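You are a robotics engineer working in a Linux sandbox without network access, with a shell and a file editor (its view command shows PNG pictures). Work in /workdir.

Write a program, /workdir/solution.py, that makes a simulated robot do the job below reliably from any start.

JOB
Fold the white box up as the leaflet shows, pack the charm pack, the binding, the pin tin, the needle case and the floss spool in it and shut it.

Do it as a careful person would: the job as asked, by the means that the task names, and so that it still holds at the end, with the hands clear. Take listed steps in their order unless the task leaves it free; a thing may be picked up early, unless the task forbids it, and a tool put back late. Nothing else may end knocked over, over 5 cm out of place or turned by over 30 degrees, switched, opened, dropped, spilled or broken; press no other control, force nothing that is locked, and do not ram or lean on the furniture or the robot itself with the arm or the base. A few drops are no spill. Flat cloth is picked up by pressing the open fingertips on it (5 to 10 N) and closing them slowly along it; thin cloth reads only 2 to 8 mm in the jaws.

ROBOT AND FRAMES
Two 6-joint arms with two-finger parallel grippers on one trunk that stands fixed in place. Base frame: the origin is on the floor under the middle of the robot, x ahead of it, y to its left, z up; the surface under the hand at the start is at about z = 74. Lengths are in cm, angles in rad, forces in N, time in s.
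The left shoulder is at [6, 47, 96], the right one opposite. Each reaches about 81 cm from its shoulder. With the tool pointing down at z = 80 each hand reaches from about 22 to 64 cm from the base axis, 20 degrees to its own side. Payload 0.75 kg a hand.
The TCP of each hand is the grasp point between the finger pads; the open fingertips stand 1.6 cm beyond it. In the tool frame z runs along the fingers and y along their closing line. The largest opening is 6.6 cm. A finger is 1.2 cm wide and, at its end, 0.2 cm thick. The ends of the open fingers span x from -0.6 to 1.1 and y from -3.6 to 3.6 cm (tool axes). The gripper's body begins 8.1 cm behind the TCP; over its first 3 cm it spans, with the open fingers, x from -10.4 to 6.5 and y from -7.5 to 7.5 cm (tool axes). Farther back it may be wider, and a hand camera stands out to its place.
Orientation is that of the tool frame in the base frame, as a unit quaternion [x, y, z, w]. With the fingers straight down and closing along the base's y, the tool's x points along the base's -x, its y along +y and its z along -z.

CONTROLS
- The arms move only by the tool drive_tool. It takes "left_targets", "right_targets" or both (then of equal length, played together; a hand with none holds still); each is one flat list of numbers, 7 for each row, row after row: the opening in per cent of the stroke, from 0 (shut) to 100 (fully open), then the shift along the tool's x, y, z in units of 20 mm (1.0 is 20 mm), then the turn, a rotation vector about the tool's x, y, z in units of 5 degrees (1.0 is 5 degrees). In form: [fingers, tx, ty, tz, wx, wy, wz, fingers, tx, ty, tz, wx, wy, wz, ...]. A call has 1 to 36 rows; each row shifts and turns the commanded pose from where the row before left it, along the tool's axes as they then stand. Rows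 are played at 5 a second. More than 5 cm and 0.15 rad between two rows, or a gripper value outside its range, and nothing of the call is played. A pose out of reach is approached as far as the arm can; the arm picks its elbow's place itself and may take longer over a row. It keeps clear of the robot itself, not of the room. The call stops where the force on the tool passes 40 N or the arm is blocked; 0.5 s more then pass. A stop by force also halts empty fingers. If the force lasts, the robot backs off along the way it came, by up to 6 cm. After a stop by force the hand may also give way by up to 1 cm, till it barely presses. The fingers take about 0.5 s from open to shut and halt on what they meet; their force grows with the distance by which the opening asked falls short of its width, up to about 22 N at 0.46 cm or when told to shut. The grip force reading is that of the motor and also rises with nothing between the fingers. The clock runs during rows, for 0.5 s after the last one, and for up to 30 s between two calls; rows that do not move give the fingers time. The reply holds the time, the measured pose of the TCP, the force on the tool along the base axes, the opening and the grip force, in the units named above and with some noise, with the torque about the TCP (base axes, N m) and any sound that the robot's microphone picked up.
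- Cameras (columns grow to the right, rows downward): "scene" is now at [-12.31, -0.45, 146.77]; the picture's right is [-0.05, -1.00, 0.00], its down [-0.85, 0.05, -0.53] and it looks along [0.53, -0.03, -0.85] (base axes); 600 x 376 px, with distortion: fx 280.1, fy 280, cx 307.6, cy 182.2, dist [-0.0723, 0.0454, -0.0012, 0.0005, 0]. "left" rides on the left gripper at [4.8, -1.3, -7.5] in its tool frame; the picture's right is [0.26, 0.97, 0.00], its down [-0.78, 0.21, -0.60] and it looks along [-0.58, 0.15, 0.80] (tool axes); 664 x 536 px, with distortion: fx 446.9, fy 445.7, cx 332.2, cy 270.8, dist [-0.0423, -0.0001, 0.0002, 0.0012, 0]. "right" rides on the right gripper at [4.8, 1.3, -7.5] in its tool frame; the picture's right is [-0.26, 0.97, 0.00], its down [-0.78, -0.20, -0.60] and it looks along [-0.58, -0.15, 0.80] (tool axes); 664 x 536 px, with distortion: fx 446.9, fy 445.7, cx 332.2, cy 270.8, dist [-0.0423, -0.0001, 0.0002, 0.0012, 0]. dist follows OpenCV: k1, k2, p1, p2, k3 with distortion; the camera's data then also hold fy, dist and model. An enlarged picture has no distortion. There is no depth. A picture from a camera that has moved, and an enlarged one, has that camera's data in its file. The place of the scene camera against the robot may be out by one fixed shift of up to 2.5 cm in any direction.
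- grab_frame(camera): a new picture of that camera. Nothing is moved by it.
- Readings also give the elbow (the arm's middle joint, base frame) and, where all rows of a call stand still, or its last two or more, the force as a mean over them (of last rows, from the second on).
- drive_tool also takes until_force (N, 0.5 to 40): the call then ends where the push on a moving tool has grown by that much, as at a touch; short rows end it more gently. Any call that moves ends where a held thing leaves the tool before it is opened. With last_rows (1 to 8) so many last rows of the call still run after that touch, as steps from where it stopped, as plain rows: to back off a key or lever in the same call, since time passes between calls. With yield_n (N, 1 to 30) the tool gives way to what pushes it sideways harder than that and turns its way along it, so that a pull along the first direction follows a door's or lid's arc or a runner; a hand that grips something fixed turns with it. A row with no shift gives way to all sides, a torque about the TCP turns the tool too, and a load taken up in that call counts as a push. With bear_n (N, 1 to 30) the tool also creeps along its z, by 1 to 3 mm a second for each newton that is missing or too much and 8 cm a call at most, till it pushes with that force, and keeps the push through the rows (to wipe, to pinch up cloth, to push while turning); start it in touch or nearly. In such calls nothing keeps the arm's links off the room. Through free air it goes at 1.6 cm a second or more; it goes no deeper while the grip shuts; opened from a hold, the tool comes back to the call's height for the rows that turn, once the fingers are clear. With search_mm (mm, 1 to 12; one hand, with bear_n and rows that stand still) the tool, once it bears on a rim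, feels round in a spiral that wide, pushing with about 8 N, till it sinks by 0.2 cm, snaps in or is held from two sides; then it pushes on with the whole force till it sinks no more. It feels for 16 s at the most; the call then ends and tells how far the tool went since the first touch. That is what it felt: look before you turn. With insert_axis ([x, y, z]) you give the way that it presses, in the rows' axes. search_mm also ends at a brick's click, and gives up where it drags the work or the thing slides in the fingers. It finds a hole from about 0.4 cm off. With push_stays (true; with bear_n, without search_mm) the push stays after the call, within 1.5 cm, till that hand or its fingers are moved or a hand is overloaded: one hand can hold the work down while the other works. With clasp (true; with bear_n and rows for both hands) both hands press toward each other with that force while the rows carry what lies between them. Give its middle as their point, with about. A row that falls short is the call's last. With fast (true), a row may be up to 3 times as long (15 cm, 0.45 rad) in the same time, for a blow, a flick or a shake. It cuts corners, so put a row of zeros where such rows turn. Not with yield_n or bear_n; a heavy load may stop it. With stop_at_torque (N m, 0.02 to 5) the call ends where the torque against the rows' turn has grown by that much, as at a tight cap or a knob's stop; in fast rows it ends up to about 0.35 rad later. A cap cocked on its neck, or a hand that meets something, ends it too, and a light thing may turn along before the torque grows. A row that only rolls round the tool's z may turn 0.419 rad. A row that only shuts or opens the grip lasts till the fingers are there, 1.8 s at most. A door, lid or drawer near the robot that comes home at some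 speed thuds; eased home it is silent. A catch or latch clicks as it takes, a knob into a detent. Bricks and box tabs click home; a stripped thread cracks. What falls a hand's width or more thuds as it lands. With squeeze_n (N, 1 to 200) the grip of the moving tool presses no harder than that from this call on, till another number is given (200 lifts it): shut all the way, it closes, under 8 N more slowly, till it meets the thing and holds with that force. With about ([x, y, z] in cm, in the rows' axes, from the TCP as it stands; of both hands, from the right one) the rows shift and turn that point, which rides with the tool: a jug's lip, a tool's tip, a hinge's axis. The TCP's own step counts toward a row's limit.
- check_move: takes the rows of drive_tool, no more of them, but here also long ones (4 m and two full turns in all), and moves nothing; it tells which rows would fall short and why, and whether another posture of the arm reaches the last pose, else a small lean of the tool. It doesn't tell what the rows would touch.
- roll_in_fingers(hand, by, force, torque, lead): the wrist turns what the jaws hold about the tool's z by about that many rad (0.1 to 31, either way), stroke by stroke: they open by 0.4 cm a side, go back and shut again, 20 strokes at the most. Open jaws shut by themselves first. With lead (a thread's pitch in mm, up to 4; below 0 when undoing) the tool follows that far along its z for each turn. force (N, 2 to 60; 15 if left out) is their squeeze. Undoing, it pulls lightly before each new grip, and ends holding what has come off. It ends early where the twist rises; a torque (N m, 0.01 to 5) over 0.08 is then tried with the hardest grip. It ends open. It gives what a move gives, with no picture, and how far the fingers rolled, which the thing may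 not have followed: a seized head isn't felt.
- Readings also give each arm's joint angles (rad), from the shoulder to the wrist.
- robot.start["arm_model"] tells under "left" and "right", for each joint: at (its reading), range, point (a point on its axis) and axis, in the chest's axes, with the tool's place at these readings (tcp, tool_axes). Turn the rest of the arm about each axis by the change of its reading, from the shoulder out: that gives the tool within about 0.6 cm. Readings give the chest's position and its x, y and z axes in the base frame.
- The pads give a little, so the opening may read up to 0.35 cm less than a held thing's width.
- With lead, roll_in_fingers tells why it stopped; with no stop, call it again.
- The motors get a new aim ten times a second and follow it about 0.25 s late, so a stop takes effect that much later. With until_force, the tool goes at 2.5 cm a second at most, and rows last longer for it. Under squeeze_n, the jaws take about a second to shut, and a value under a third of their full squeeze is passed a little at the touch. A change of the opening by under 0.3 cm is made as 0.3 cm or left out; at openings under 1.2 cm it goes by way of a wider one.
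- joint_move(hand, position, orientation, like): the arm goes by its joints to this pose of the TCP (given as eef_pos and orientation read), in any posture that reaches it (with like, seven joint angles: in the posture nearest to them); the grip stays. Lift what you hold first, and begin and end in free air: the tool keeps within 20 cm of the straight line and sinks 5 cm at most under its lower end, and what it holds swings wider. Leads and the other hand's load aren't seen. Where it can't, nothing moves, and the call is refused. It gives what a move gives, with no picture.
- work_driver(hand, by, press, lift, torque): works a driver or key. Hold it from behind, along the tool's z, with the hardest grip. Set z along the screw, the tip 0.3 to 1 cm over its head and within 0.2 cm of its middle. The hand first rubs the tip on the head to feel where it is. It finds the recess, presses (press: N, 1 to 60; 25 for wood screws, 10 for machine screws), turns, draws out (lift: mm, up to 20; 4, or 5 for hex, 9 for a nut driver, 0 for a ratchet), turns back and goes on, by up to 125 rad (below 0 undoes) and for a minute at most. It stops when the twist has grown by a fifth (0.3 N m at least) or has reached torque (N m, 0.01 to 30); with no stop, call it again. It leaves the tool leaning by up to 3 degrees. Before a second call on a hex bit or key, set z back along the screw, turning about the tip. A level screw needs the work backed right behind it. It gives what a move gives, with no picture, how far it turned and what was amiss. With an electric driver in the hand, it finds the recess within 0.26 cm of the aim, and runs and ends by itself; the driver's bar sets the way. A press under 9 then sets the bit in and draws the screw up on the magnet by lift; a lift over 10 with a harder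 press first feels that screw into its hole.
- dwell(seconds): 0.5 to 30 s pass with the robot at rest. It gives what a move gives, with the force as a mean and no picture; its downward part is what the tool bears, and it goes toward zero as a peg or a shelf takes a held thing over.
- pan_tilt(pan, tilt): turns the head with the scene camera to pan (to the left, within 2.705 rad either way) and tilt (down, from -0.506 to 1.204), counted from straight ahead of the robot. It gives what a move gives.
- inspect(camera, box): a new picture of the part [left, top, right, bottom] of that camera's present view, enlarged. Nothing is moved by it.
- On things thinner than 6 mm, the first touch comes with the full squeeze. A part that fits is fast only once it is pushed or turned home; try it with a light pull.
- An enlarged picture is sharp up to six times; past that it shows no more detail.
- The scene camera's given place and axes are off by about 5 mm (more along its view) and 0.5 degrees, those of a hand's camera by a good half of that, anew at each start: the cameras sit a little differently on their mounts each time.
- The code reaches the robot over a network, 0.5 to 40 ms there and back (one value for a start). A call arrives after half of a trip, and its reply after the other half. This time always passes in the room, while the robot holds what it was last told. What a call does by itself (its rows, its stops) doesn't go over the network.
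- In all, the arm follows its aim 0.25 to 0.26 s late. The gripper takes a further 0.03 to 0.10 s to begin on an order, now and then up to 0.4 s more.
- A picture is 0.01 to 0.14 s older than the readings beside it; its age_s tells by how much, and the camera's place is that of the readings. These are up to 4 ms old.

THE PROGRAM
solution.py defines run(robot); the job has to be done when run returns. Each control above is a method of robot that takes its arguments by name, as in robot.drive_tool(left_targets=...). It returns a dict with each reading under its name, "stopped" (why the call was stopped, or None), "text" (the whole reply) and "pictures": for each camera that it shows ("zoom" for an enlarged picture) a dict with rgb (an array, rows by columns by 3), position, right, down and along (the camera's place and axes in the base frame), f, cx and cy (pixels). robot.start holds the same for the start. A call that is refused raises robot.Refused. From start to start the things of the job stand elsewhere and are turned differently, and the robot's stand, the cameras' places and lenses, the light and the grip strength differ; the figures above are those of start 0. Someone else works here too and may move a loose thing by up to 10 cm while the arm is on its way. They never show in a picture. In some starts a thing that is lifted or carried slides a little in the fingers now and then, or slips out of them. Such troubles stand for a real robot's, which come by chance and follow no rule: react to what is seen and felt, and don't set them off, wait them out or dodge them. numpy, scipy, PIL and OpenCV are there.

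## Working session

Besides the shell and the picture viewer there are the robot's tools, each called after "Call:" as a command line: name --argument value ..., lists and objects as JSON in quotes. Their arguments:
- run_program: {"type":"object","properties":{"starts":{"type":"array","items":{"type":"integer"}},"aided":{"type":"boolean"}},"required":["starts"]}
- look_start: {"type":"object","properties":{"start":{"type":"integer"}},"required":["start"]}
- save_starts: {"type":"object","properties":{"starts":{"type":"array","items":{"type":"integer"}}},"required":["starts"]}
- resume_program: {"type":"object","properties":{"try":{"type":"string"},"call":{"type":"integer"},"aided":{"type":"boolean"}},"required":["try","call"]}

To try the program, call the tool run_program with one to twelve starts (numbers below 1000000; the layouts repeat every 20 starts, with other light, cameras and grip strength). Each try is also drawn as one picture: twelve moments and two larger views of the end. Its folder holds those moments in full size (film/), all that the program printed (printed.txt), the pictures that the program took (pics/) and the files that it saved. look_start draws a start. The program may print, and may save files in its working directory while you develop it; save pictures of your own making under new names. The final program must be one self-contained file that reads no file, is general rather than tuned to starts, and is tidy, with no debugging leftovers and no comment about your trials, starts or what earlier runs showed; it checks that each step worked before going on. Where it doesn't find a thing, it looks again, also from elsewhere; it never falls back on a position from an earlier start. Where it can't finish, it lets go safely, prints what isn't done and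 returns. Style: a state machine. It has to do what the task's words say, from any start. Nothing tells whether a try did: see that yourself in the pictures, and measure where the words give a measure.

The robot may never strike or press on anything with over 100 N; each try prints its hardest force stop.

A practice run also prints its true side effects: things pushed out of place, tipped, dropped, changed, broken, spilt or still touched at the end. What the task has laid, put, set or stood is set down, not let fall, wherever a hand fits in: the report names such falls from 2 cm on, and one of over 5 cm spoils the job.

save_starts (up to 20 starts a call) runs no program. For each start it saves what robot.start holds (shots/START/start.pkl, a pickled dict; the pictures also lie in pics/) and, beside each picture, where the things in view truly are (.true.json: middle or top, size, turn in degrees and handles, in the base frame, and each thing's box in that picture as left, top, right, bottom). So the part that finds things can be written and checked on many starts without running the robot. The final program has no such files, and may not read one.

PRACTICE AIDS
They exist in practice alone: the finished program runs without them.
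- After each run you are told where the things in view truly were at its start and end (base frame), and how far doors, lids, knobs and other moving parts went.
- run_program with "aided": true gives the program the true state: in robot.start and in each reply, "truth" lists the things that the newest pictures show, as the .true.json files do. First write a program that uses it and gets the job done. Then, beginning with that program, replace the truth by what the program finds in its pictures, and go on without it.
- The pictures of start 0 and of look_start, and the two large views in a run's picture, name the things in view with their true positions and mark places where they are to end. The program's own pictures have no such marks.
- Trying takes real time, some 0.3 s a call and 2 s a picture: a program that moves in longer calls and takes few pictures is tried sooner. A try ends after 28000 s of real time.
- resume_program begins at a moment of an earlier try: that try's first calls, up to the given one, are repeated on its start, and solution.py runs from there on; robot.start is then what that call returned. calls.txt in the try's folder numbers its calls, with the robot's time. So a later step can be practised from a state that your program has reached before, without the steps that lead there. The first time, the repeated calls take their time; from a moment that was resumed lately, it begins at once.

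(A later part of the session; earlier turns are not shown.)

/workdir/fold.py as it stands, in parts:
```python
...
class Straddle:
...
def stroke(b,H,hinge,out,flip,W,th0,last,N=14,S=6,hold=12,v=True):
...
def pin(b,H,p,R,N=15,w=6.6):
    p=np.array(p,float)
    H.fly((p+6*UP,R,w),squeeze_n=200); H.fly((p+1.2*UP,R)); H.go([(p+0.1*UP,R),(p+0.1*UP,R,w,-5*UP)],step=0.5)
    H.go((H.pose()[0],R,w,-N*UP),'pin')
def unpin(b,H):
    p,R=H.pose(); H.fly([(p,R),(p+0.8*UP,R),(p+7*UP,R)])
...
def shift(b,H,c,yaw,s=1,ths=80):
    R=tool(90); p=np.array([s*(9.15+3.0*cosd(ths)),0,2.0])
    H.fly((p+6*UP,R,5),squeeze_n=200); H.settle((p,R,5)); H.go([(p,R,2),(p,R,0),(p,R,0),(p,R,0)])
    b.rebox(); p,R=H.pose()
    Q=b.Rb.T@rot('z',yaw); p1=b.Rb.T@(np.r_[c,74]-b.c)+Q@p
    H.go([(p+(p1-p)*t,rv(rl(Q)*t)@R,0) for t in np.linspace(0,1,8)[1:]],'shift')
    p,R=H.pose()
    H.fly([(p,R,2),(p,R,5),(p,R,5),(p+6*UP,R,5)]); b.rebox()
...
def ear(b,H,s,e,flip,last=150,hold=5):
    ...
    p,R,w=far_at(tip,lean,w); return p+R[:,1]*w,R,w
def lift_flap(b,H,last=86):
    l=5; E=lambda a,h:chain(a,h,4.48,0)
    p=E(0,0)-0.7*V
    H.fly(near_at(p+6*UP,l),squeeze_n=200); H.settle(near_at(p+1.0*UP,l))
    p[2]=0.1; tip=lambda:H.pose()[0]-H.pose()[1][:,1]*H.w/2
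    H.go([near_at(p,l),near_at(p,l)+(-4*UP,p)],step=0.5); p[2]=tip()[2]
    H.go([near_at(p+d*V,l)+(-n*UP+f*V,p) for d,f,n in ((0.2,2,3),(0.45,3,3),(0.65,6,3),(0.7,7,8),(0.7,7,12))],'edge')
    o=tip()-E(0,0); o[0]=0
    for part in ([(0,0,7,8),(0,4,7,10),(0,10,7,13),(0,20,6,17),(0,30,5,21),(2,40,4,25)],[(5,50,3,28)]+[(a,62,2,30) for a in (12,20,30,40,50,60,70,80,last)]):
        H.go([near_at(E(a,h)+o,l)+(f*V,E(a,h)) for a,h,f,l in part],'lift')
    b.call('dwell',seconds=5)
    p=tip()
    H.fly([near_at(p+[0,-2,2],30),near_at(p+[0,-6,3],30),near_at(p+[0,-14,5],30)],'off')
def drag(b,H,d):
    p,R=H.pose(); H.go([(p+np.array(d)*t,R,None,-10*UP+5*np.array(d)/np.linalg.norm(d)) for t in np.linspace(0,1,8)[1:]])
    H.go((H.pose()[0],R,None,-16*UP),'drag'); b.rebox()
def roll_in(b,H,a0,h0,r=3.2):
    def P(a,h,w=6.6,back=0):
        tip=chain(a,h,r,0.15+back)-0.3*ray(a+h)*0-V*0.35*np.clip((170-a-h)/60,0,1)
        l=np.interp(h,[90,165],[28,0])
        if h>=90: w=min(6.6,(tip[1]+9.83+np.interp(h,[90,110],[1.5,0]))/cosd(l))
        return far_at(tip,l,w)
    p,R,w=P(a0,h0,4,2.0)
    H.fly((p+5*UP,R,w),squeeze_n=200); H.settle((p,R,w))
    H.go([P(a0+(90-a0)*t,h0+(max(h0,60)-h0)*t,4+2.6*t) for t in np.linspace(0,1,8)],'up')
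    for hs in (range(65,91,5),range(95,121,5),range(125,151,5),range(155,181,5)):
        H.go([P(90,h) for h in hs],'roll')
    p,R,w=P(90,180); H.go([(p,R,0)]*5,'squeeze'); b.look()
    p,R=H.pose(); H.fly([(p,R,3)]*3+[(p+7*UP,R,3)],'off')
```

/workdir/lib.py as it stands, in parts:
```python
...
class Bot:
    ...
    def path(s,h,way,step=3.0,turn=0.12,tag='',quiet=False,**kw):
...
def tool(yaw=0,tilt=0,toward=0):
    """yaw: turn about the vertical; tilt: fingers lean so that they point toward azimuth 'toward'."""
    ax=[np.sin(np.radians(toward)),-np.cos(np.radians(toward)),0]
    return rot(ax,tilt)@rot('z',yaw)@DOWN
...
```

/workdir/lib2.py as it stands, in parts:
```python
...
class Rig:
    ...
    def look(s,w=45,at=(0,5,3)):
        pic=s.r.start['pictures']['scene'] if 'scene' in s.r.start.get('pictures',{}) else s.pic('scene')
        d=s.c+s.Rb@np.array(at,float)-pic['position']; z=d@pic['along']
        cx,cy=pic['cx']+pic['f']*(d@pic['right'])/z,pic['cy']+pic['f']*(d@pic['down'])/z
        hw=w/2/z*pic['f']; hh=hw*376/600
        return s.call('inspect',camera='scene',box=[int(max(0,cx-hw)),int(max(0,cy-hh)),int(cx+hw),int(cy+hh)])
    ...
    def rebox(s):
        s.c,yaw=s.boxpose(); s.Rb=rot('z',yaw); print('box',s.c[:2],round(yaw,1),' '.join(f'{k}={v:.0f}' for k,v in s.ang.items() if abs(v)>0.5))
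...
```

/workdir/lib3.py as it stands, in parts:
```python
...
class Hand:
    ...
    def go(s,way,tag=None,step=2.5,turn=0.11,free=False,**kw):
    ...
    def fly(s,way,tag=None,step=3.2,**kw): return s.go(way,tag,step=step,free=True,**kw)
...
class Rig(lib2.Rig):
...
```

```bash
cd /workdir && grep -h -E "Ls=1[4-6]|Rs=1[4-6]|^box|drift" runs/01[4567]_start0/printed.txt | cut -c1-220 | tail -32
```

```text
box [36.7 19.9] -8.6 Rs=68 Ls=69
[12] squeeze l p=[5.9 3.9 0.9] e=[0.05 0.01 0.13] [-1.1  0.3  2.3] F=[-4  6 21] w=2.54 | Rs=144 RB=-15 RF=-15
[13] squeeze l p=[6. 4. 1.] e=[0.37 0.08 0.25] [-1.5  0.   2.3] F=[ 3  2 20] w=2.11 | Rs=146 RB=-20 RF=-19
[14] squeeze l p=[6.  3.9 1. ] e=[0.23 0.05 0.17] [-1.1  0.5  2.2] F=[ 2  3 18] w=1.95 | Rs=147 RB=-24 RF=-23
[15] held l p=[5.7 3.9 0.5] e=[-0.06  0.01 -0.25] [-1.2  1.2  2.1] F=[ 4  4 16] w=1.55 | Rs=159 RB=-73 RF=-73
   d 4.31 drift [-0.2  -0.25  0.02] box [36.2 19.9] -8.9 Rs=95 RB=-42 RF=-42 Ls=69
[32] roll45 l p=[5.7 4.1 0.8] e=[-0.31 -0.04 -0.27] [-1.4  2.   1. ] F=[ 2  0 21] w=2.05 | Rs=150 RB=-49 RF=-49
[33] squeeze l p=[5.6 4.1 0.5] e=[0.07 0.01 0.01] [-1.2  0.7  1.3] F=[-3  1 20] w=1.39 | Rs=161 RB=-76 RF=-76
[34] squeeze l p=[5.7 4.1 0.6] e=[0.33 0.03 0.22] [-1.6  0.5  1.3] F=[ 3  2 19] w=1.02 | box[-0.2  0.1  0.1] yaw0 tilt0 Rs=162 RB=-77 RF=-77
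   d 4.15 drift [-0.51 -0.02  0.  ] box [35.6 20.2] -9.2 Rs=96 RB=-43 RF=-43 Ls=69
box [43.1 22.2] -6.4 
box [37.3 20. ] -8.3 
   d 0.27 drift [ 0.57 -0.25  0.03] box [37.6 19.7] -9.0 Ls=18
   d 1.27 drift [-0.03  0.02  0.03] box [37.7 19.7] -9.2 Ls=34
   d 2.07 drift [-0.16  0.06 -0.  ] box [37.7 19.7] -9.5 Ls=77
   d 0.23 drift [-0.03 -0.25  0.04] box [37.7 19.8] -9.2 Ls=77
   d 0.37 drift [-0.69 -0.18  0.04] box [37.  19.9] -9.3 Ls=77 Rs=3
   d 0.32 drift [-0.1  -0.2   0.02] box [36.9 20.1] -9.5 Ls=77 Rs=8
   d 1.2 drift [-0.16 -0.22  0.01] box [36.7 20.2] -9.6 Ls=77 Rs=27
   d 1.83 drift [-0.04 -0.23  0.03] box [36.6 20.2] -9.7 Ls=77 Rs=40
   d 2.35 drift [ 0.12 -0.06 -0.  ] box [35.3 20.8] -10.0 Ls=77 Rs=66
box [31.3 24.9] -18.7 Ls=77 LF=4 Rs=60
box [37.7 19.7] -9.5 Ls=77
box [37.4 19.9] -9.6 Ls=77 Rs=3
box [37.1 20. ] -9.5 Ls=77 Rs=3
box [37.1 20. ] -9.5 Ls=77 Rs=3
box [36.6 20.2] -9.0 Ls=77 Rs=3
[42] roll10 l p=[11.5  4.   0.3] e=[ 0.01 -0.03 -0.02] [-0.2  0.8 -0.6] F=[10 -2 19] w=4.88 | Rs=16
box [36.4 20.2] -8.9 Ls=77 Rs=7
box [36.  20.4] -8.4 Ls=77 Rs=6
box [35.8 20.4] -8.6 Ls=77 Rs=6
box [35.3 20.5] -7.5 Ls=77 Rs=6
```

```bash
cd /workdir
sed -i 's/def lift_flap(b,H,last=86)/def lift_flap(b,H,last=80)/; s/(12,20,30,40,50,60,70,80,last)/(12,20,30,40,50,60,70,last)/' fold.py
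cat > solution.py <<'EOF'
import sys; sys.path.insert(0,'/workdir')
from fold import *
def side(b,s):
    k='Rs' if s>0 else 'Ls'
    for i in range(7):
        if b.ang[k]<82: stroke(b,b.L,(s*9.15,2*s,0),s*U,s,4.8,b.ang[k],150 if b.ang[k]<50 else 146,hold=15,v=b.ang[k]>30)
def run(robot):
    b=Rig(robot); L,R=b.L,b.R
    R.fly(((-10,-50,28),tool(0))); L.fly(((-10,0,14),tool(90))); b.look(); b.rebox()
    side(b,-1); print('MARK',b.n)
    shift(b,L,(37.5,19.5),-5,-1,b.ang['Ls']); b.look()
    side(b,1); print('MARK',b.n)
EOF
```

```text
(no output)
```

Call:
run_program --starts '[0]' --aided true

```text
start 0: the program ran to its end; ended at 210 s after 123 calls; force stops 1, the hardest at 40 N; side effects: none; picture: runs/027_start0/film.png
truly, at the start (base frame, cm): white box middle [43.1, 22.2, 74.1], turned -6.0 degrees; charm pack middle [52.4, -8.8, 75.7], turned -86.0 degrees; white box inside top [43.1, 22.4, 74.3], turned -6.0 degrees; binding middle [47.4, -16.4, 75.9], turned -90.0 degrees; pin tin middle [42.4, -8.4, 75.7], turned -90.0 degrees; needle case middle [33.4, -10.0, 75.6], turned -96.0 degrees; floss spool middle [37.9, -16.9, 76.0], turned -90.0 degrees; white box left side middle [31.6, 23.5, 74.1], turned to 0.0 degrees (shut 90.0, open 0.0); white box front wall middle [41.8, 10.2, 74.1], turned to -0.0 degrees (shut 90.0, open 0.0); white box wall top middle [41.5, 7.5, 74.1], turned to -0.0 degrees (shut 90.0, open 0.0); white box left front ear middle [30.3, 11.3, 74.1], turned to -0.0 degrees (shut 90.0, open 0.0); white box back wall middle [44.5, 34.2, 74.1], turned to -0.0 degrees (shut 90.0, open 0.0); white box right side middle [54.6, 20.9, 74.1], turned to 0.0 degrees (shut 90.0, open 0.0); white box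 inner wall middle [41.2, 4.8, 74.1], turned to 0.0 degrees (shut 90.0, open 0.0); white box left back ear middle [33.0, 35.4, 74.1], turned to 0.0 degrees (shut 90.0, open 0.0); white box right front ear middle [53.2, 8.8, 74.1], turned to -0.0 degrees (shut 90.0, open 0.0)
truly, at the end (base frame, cm): white box middle [32.9, 19.1, 74.1], turned 3.0 degrees; charm pack middle [52.4, -8.8, 75.7], turned -86.0 degrees; white box inside top [32.9, 19.2, 74.3], turned 3.0 degrees; binding middle [47.4, -16.4, 75.9], turned -90.0 degrees; pin tin middle [42.4, -8.4, 75.7], turned -90.0 degrees; needle case middle [33.4, -10.0, 75.6], turned -96.0 degrees; floss spool middle [37.9, -16.9, 76.0], turned -90.0 degrees; white box right side middle [42.3, 19.6, 76.5], turned to 82.9 degrees (shut 90.0, open 0.0); white box right back ear middle [41.6, 31.6, 76.5], turned to -0.3 degrees (shut 90.0, open 0.0); white box right front ear middle [43.0, 7.4, 76.5], turned to -0.3 degrees (shut 90.0, open 0.0); white box back wall middle [32.2, 31.1, 74.2], turned to 0.0 degrees (shut 90.0, open 0.0); white box front wall middle [33.6, 7.0, 74.2], turned to 0.3 degrees (shut 90.0, open 0.0); white box left side middle [23.5, 18.5, 76.5], turned to 83.1 degrees (shut 90.0, open 0.0); white box wall top middle [33.7, 4.3, 74.2], turned to -0.1 degrees (shut 90.0, open 0.0); white box left back ear middle [22.7, 30.5, 76.5], turned to -0.8 degrees (shut 90.0, open 0.0); white box inner wall middle [33.9, 1.6, 74.2], turned to -0.0 degrees (shut 90.0, open 0.0)
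truly, parts that move: white box left side turns from 90 (shut) to 0 (open) degrees: 0 at the start, 0 to 140.7 on the way, 83.1 at the end; white box front wall turns from 90 (shut) to 0 (open) degrees: -0 at the start, -0 to 0.6 on the way, 0.3 at the end; white box wall top turns from 90 (shut) to 0 (open) degrees: -0 at the start, -0.1 to -0 on the way, -0.1 at the end; white box left front ear turns from 90 (shut) to 0 (open) degrees: -0 at the start, -13 to -0 on the way, -0.9 at the end; white box back wall turns from 90 (shut) to 0 (open) degrees: -0 at the start, -0.2 to 0.2 on the way, 0 at the end; white box right side turns from 90 (shut) to 0 (open) degrees: 0 at the start, 0 to 139.2 on the way, 82.9 at the end; white box inner wall turns from 90 (shut) to 0 (open) degrees: 0 at the start, 0 to 0 on the way, -0 at the end; white box left back ear turns from 90 (shut) to 0 (open) degrees: 0 at the start, -13 to 0.1 on the way, -0.8 at the end
.5] F=[-9  1 21] w=3.07 | box[ 0.6 -0.2  0.1] yaw-0 tilt0 Ls=135
[50] roll32 l p=[-5.3 -2.2  0.6] e=[ 0.29 -0.02  0.05] [ 1.1 -1.1 -1.9] F=[-9  0 21] w=2.67 | box[ 1.2 -0.2  0.1] yaw0 tilt0 Ls=138 LF=-6 LB=-6
[51] squeeze l p=[-5.  -2.3  0.5] e=[ 0.1  -0.02  0.06] [ 1.2 -0.7 -1.9] F=[-16   5  21] w=2.48 | box[ 1.4 -0.1  0.1] yaw1 tilt0 Ls=140 LF=-12 LB=-12
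[52] held 2.22 l p=[-4.8 -2.3  0.5] e=[ 0.27 -0.02  0.06] [ 1.1 -0.9 -1.9] F=[-12   2  19] w=2.48 | box[ 1.6 -0.1  0.1] yaw1 tilt0 LF=-13 LB=-13
   d 4.07 drift [ 1.86 -0.5   0.  ] box [46.9 21.1] -8.2 Ls=84 LF=-1 LB=-1
MARK 56
box [46.5 21.3] -8.4 Ls=89 LF=-1 LB=-1
[61] shift l p=[-17.5  -3.7   1.9] e=[0.21 0.08 0.02] [ 0.1 -0.6  0.1] F=[ 6 -3  0] w=0.2 | box[-8.4 -3.   0.2] yaw4 tilt0 Ls=89 LF=-1 LB=-1
box [37.8 19.7] -4.7 Ls=84 LF=-1 LB=-1
   d 0.21 drift [-0.45 -0.19  0.05] box [37.4 19.5] -3.5 Ls=84 LF=-1 Rs=1 LB=-1
   d 0.29 drift [-0.73 -0.14  0.02] box [36.7 19.4] -1.8 Ls=84 LF=-1 Rs=4 LB=-1
   d 0.41 drift [-0.31 -0.32  0.04] box [36.  19.2] 0.3 Ls=84 Fw=1 LF=-1 Rs=20 LB=-1
   STOP stopped in row 9 (left hand): the held thing left the tool; the commanded pose is now the 
   d 1.32 drift [-0.29 -0.11  0.01] box [34.4 19.2] 0.9 Ls=83 LF=-1 Rs=34 LB=-1
[111] close l p=[10.1  2.  -0.2] e=[-0.04 -0.03  0.03] [-0.1 -0.  -0.3] F=[ 7 -2  9] w=5.71 | Ls=83 Rs=34
[112] roll15 l p=[9.3 2.1 0.6] e=[-0.32  0.08  0.02] [-0.7  0.8  1.5] F=[ 8 -3 13] w=5.05 | box[-0.3 -0.2  0.1] yaw1 tilt0 Rs=60
[113] roll30 l p=[8.4 2.2 1.1] e=[-0.32  0.17  0.03] [-2.2  1.2  3.6] F=[ 5  0 15] w=4.22 | box[-0.6 -0.2  0.1] yaw2 tilt0 Rs=84
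[114] roll38 l p=[7.8 2.2 1. ] e=[-0.21  0.12 -0.11] [-2.8  1.8  3.7] F=[ 7 -1 20] w=3.23 | box[-0.7 -0.2  0.1] yaw2 tilt0 Rs=103
[115] squeeze l p=[7.3 2.1 0.7] e=[-0.19  0.08 -0.19] [-2.4  1.6  2.8] F=[ 8 -1 18] w=2.18 | box[-0.7 -0.2  0.1] yaw2 tilt0 Rs=116
[116] squeeze l p=[7.  2.1 0.5] e=[-0.05  0.06 -0.03] [-2.5  1.4  2.5] F=[ 8 -2 18] w=1.49 | box[-0.7 -0.2  0.1] yaw2 tilt0 Rs=129
[117] squeeze l p=[7.  2.1 0.5] e=[0.18 0.04 0.15] [-2.3  1.4  2.4] F=[11 -4 18] w=1.22 | box[-0.8 -0.2  0.1] yaw2 tilt0 Rs=136 RF=-2 RB=-2
[118] squeeze l p=[6.8 2.1 0.5] e=[0.04 0.07 0.11] [-2.2  1.3  2.6] F=[ 8  1 16] w=1.12 | box[-0.9 -0.2  0.1] yaw3 tilt0 Rs=138 RF=-4 RB=-4
[119] held 0.77 l p=[6.7 2.1 0.4] e=[-0.11  0.09  0.07] [-2.2  1.   2.3] F=[ 7 -1 19] w=1.09 | box[-1.  -0.2  0.1] yaw3 tilt0 Rs=139 RF=-7 RB=-7
   d 1.94 drift [-1.51  0.12  0.06] box [32.9 19.1] 3.4 Ls=83 LF=-1 Rs=83 LB=-1
MARK 123
```

```bash
cd /workdir && head -14 runs/027_start0/printed.txt | cut -c1-200
```

```text
box [43.1 22.2] -6.4 
   STOP stopped in row 9 (left hand): the force on the tool passed its limit at 40 N (the readings
   d 0.24 drift [0.25 0.05 0.02] box [43.6 21.9] -8.6 Ls=15
   d 1.36 drift [0.4  0.26 0.06] box [44.  21.7] -10.1 Ls=32
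[30] close l p=[-10.2  -2.1  -0.1] e=[ 0.05 -0.01 -0.01] [-0.   0.1  0.7] F=[-3 -1 19] w=5.64 | Ls=32
[31] roll15 l p=[-9.8 -2.   0.6] e=[-0.07  0.03 -0.01] [ 0.7 -0.4 -0.6] F=[-13   3  24] w=5.08 | Ls=56
[32] roll30 l p=[-9.2 -1.9  0.9] e=[ 0.08  0.06 -0.06] [ 1.1 -1.6 -1.6] F=[-14   3  22] w=4.32 | Ls=79
[33] roll38 l p=[-8.5 -2.   0.8] e=[ 0.16  0.03 -0.19] [ 1.  -1.9 -1.6] F=[-14   3  19] w=3.27 | box[ 0.2 -0.1  0.1] yaw-0 tilt0 Ls=100
[34] squeeze l p=[-8.1 -1.9  0.5] e=[ 0.16  0.02 -0.15] [ 0.9 -1.6 -1.4] F=[-15   3  18] w=2.21 | box[ 0.2 -0.1  0.1] yaw-0 tilt0 Ls=113
[35] squeeze l p=[-7.7 -2.   0.3] e=[ 0.1  -0.   -0.06] [ 1.  -1.5 -1.4] F=[-15   3  19] w=1.42 | box[ 0.2 -0.1  0.1] yaw-0 tilt0 Ls=126
[36] squeeze l p=[-7.4 -2.   0.3] e=[ 0.04 -0.    0.12] [ 1.  -1.3 -1.5] F=[-16   3  19] w=1.16 | box[ 0.5 -0.   0.1] yaw-0 tilt0 Ls=135 LF=-1 LB=-1
[37] squeeze l p=[-7.  -1.9  0.3] e=[0.25 0.04 0.12] [ 0.8 -1.5 -1.3] F=[-15   2  17] w=1.09 | box[0.9 0.1 0.1] yaw0 tilt0 LF=-1 LB=-1
[38] held 0.70 l p=[-6.9 -1.9  0.3] e=[0.37 0.05 0.12] [ 0.9 -1.5 -1.2] F=[-10   0  17] w=1.09 | box[ 1.1 -0.   0.1] yaw0 tilt0 
   d 1.81 drift [0.99 0.11 0.03] box [45.1 21.6] -10.1 Ls=80 LF=-1 LB=-1
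```

```bash
cd /workdir && cat > solution.py <<'EOF'
import sys; sys.path.insert(0,'/workdir')
from fold import *
def run(robot):
    b=Rig(robot,resume=123); L,R=b.L,b.R; b.look(); b.rebox()
    L.fly(((6,0,11),tool(90)))
    shift(b,L,(37,19.5),-5)
    Rp=tool(90,30,90)
    L.fly(((-9,-5,12),tool(-90))); R.fly(((0,-35,16),Rp))
    pin(b,R,(6,-17.6,0),Rp,14,0)
    ear(b,L,-1,-1,1,146)
    if b.ang['LF']<30: return
    L.fly(((4,2,12),tool(90)))
    unpin(b,R); pin(b,R,(-4,-17.6,0),Rp,14,0)
    ear(b,L,1,-1,-1,146)
    L.fly(((6,0,11),tool(90))); unpin(b,R); R.fly(((0,-30,14),tool(0,20,90)))
    pin(b,L,(0,6,0),tool(90,15,-90),16); b.look(); b.rebox()
    print('MARK',b.n)
    lift_flap(b,R)
    if b.ang['Fw']<30: return
    drag(b,L,b.Rb.T@(np.array([34,12.5,74])-b.c)); b.look()
    print('MARK',b.n)
    roll_in(b,R,b.ang['Fw'],b.ang['Wt']+b.ang['Iw']); b.look(); b.rebox()
EOF
python3 - <<'EOF'
s=open('/workdir/fold.py').read()
s=s.replace("H.go([P(a0+(90-a0)*t,h0+(max(h0,60)-h0)*t,4+2.6*t) for t in np.linspace(0,1,8)],'up')","H.go([P(a0+(86-a0)*t,h0+(max(h0,60)-h0)*t,4+2.6*t) for t in np.linspace(0,1,8)],'up')")
s=s.replace("H.go([P(90,h) for h in hs],'roll')","H.go([P(np.interp(h,[90,130],[87,90]),h) for h in hs],'roll')")
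s=s.replace(",'pin')",")").replace(",'edge')",")").replace(",'shift')",")")
open('/workdir/fold.py','w').write(s)
EOF
```

```text
(no output)
```

Call:
resume_program --try "027_start0" --call 123 --aided true

```text
start 0: the program ran to its end; ended at 323 s after 56 calls; force stops 1, the hardest at 40 N; side effects: kit box is still touched; picture: runs/028_start0/film.png
truly, at the start (base frame, cm): white box middle [43.1, 22.2, 74.1], turned -6.0 degrees; charm pack middle [52.4, -8.8, 75.7], turned -86.0 degrees; white box inside top [43.1, 22.4, 74.3], turned -6.0 degrees; binding middle [47.4, -16.4, 75.9], turned -90.0 degrees; pin tin middle [42.4, -8.4, 75.7], turned -90.0 degrees; needle case middle [33.4, -10.0, 75.6], turned -96.0 degrees; floss spool middle [37.9, -16.9, 76.0], turned -90.0 degrees; white box left side middle [31.6, 23.5, 74.1], turned to 0.0 degrees (shut 90.0, open 0.0); white box front wall middle [41.8, 10.2, 74.1], turned to -0.0 degrees (shut 90.0, open 0.0); white box wall top middle [41.5, 7.5, 74.1], turned to -0.0 degrees (shut 90.0, open 0.0); white box left front ear middle [30.3, 11.3, 74.1], turned to -0.0 degrees (shut 90.0, open 0.0); white box back wall middle [44.5, 34.2, 74.1], turned to -0.0 degrees (shut 90.0, open 0.0); white box right side middle [54.6, 20.9, 74.1], turned to 0.0 degrees (shut 90.0, open 0.0); white box inner wall middle [41.2, 4.8, 74.1], turned to 0.0 degrees (shut 90.0, open 0.0); white box left back ear middle [33.0, 35.4, 74.1], turned to 0.0 degrees (shut 90.0, open 0.0); white box right front ear middle [53.2, 8.8, 74.1], turned to -0.0 degrees (shut 90.0, open 0.0)
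truly, at the end (base frame, cm): white box middle [37.0, 19.2, 74.1], turned -5.0 degrees; charm pack middle [52.4, -8.8, 75.7], turned -86.0 degrees; white box inside top [37.0, 19.4, 74.3], turned -5.0 degrees; binding middle [47.4, -16.4, 75.9], turned -90.0 degrees; pin tin middle [42.4, -8.4, 75.7], turned -90.0 degrees; needle case middle [33.4, -10.0, 75.6], turned -96.0 degrees; floss spool middle [37.9, -16.9, 76.0], turned -90.0 degrees; white box back wall middle [38.1, 31.2, 74.1], turned to 0.1 degrees (shut 90.0, open 0.0); white box left back ear middle [28.5, 32.0, 76.5], turned to -0.8 degrees (shut 90.0, open 0.0); white box right back ear middle [47.5, 30.3, 76.5], turned to -0.3 degrees (shut 90.0, open 0.0); white box left side middle [27.5, 20.0, 76.5], turned to 80.7 degrees (shut 90.0, open 0.0); white box right side middle [46.4, 18.4, 76.5], turned to 83.1 degrees (shut 90.0, open 0.0); white box left front ear middle [29.5, 10.3, 77.0], turned to 85.5 degrees (shut 90.0, open 0.0); white box right front ear middle [42.7, 9.1, 76.9], turned to 84.9 degrees (shut 90.0, open 0.0); white box lid middle [39.1, 42.7, 74.2], turned to -0.1 degrees (shut 90.0, open 0.0); white box inner wall middle [35.5, 1.8, 74.2], turned to 0.0 degrees (shut 90.0, open 0.0)
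truly, parts that move: white box left side turns from 90 (shut) to 0 (open) degrees: 0 at the start, 0 to 140.7 on the way, 80.7 at the end; white box front wall turns from 90 (shut) to 0 (open) degrees: -0 at the start, -3.7 to 0.6 on the way, -0 at the end; white box wall top turns from 90 (shut) to 0 (open) degrees: -0 at the start, -0.1 to 1.3 on the way, -0 at the end; white box left front ear turns from 90 (shut) to 0 (open) degrees: -0 at the start, -13 to 147.2 on the way, 85.5 at the end; white box back wall turns from 90 (shut) to 0 (open) degrees: -0 at the start, -0.5 to 0.2 on the way, 0.1 at the end; white box right side turns from 90 (shut) to 0 (open) degrees: 0 at the start, 0 to 139.2 on the way, 83.1 at the end; white box inner wall turns from 90 (shut) to 0 (open) degrees: 0 at the start, 0 to 1.8 on the way, 0 at the end; white box left back ear turns from 90 (shut) to 0 (open) degrees: 0 at the start, -13 to 0.1 on the way, -0.8 at the end
box [32.9 19.1] 3.4 Rs=83 Ls=83 LB=-1
box [33.3 19.2] 3.7 Rs=89 Ls=83 LB=-1 LF=-1
box [37.  19.4] -4.7 Rs=83 Ls=83 LB=-1 LF=-1
[144] ear l p=[-6.8 -5.6  3.5] e=[ 0.11 -0.11  0.07] [-0.4 -0.1 -0.3] F=[-2  7  3] w=0.23 | box[ 0.  -0.1  0.3] yaw-0 tilt1 Fw=-4 Ls=88 Wt=1 Iw=2 LF=147
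box [37.  19.3] -4.9 Rs=83 Fw=-2 Ls=84 Wt=1 LB=-1 Iw=1 LF=86
[157] ear l p=[ 6.8 -5.7  2.8] e=[-0.08 -0.24  0.06] [-0.3 -0.2 -0. ] F=[-9  5  3] w=0.23 | box[ 0.1 -0.1  0.3] yaw-0 tilt1 Rs=88 RF=146 Ls=84 LF=85
box [37.  19.2] -5.0 Rs=83 RF=85 Fw=-2 Ls=84 Wt=1 LB=-1 Iw=1 LF=85
box [37.  19.2] -4.9 Rs=83 RF=85 Fw=-1 Ls=84 Wt=1 LB=-1 LF=85
MARK 169
[176] lift r p=[ -1.5 -11.7   5.7] e=[-1.48  1.26  0.69] [2.1 0.9 0.1] F=[ 6 14 -4] w=6.6 | Rs=83 RF=85 Fw=-0 Ls=81 Wt=-0 Iw=0
IK miss right [36.7 15.5 85.8] 1.87 [1.05 1.22 0.16 0.22 1.22 1.11]
[177] lift r p=[-1.1 -2.3 11.3] e=[-1.07 -0.92  1.35] [1.7 0.2 0.5] F=[-3 -7  3] w=6.6 | 
IK miss right [36.2 15.6 87. ] 0.22 [1.06 1.22 0.14 0.22 1.25 1.13]
[179] off r p=[ -1.2 -18.2  16.7] e=[-0.13 -1.93  0.45] [0.  0.6 1.6] F=[ 6  9 -1] w=6.6 |
```

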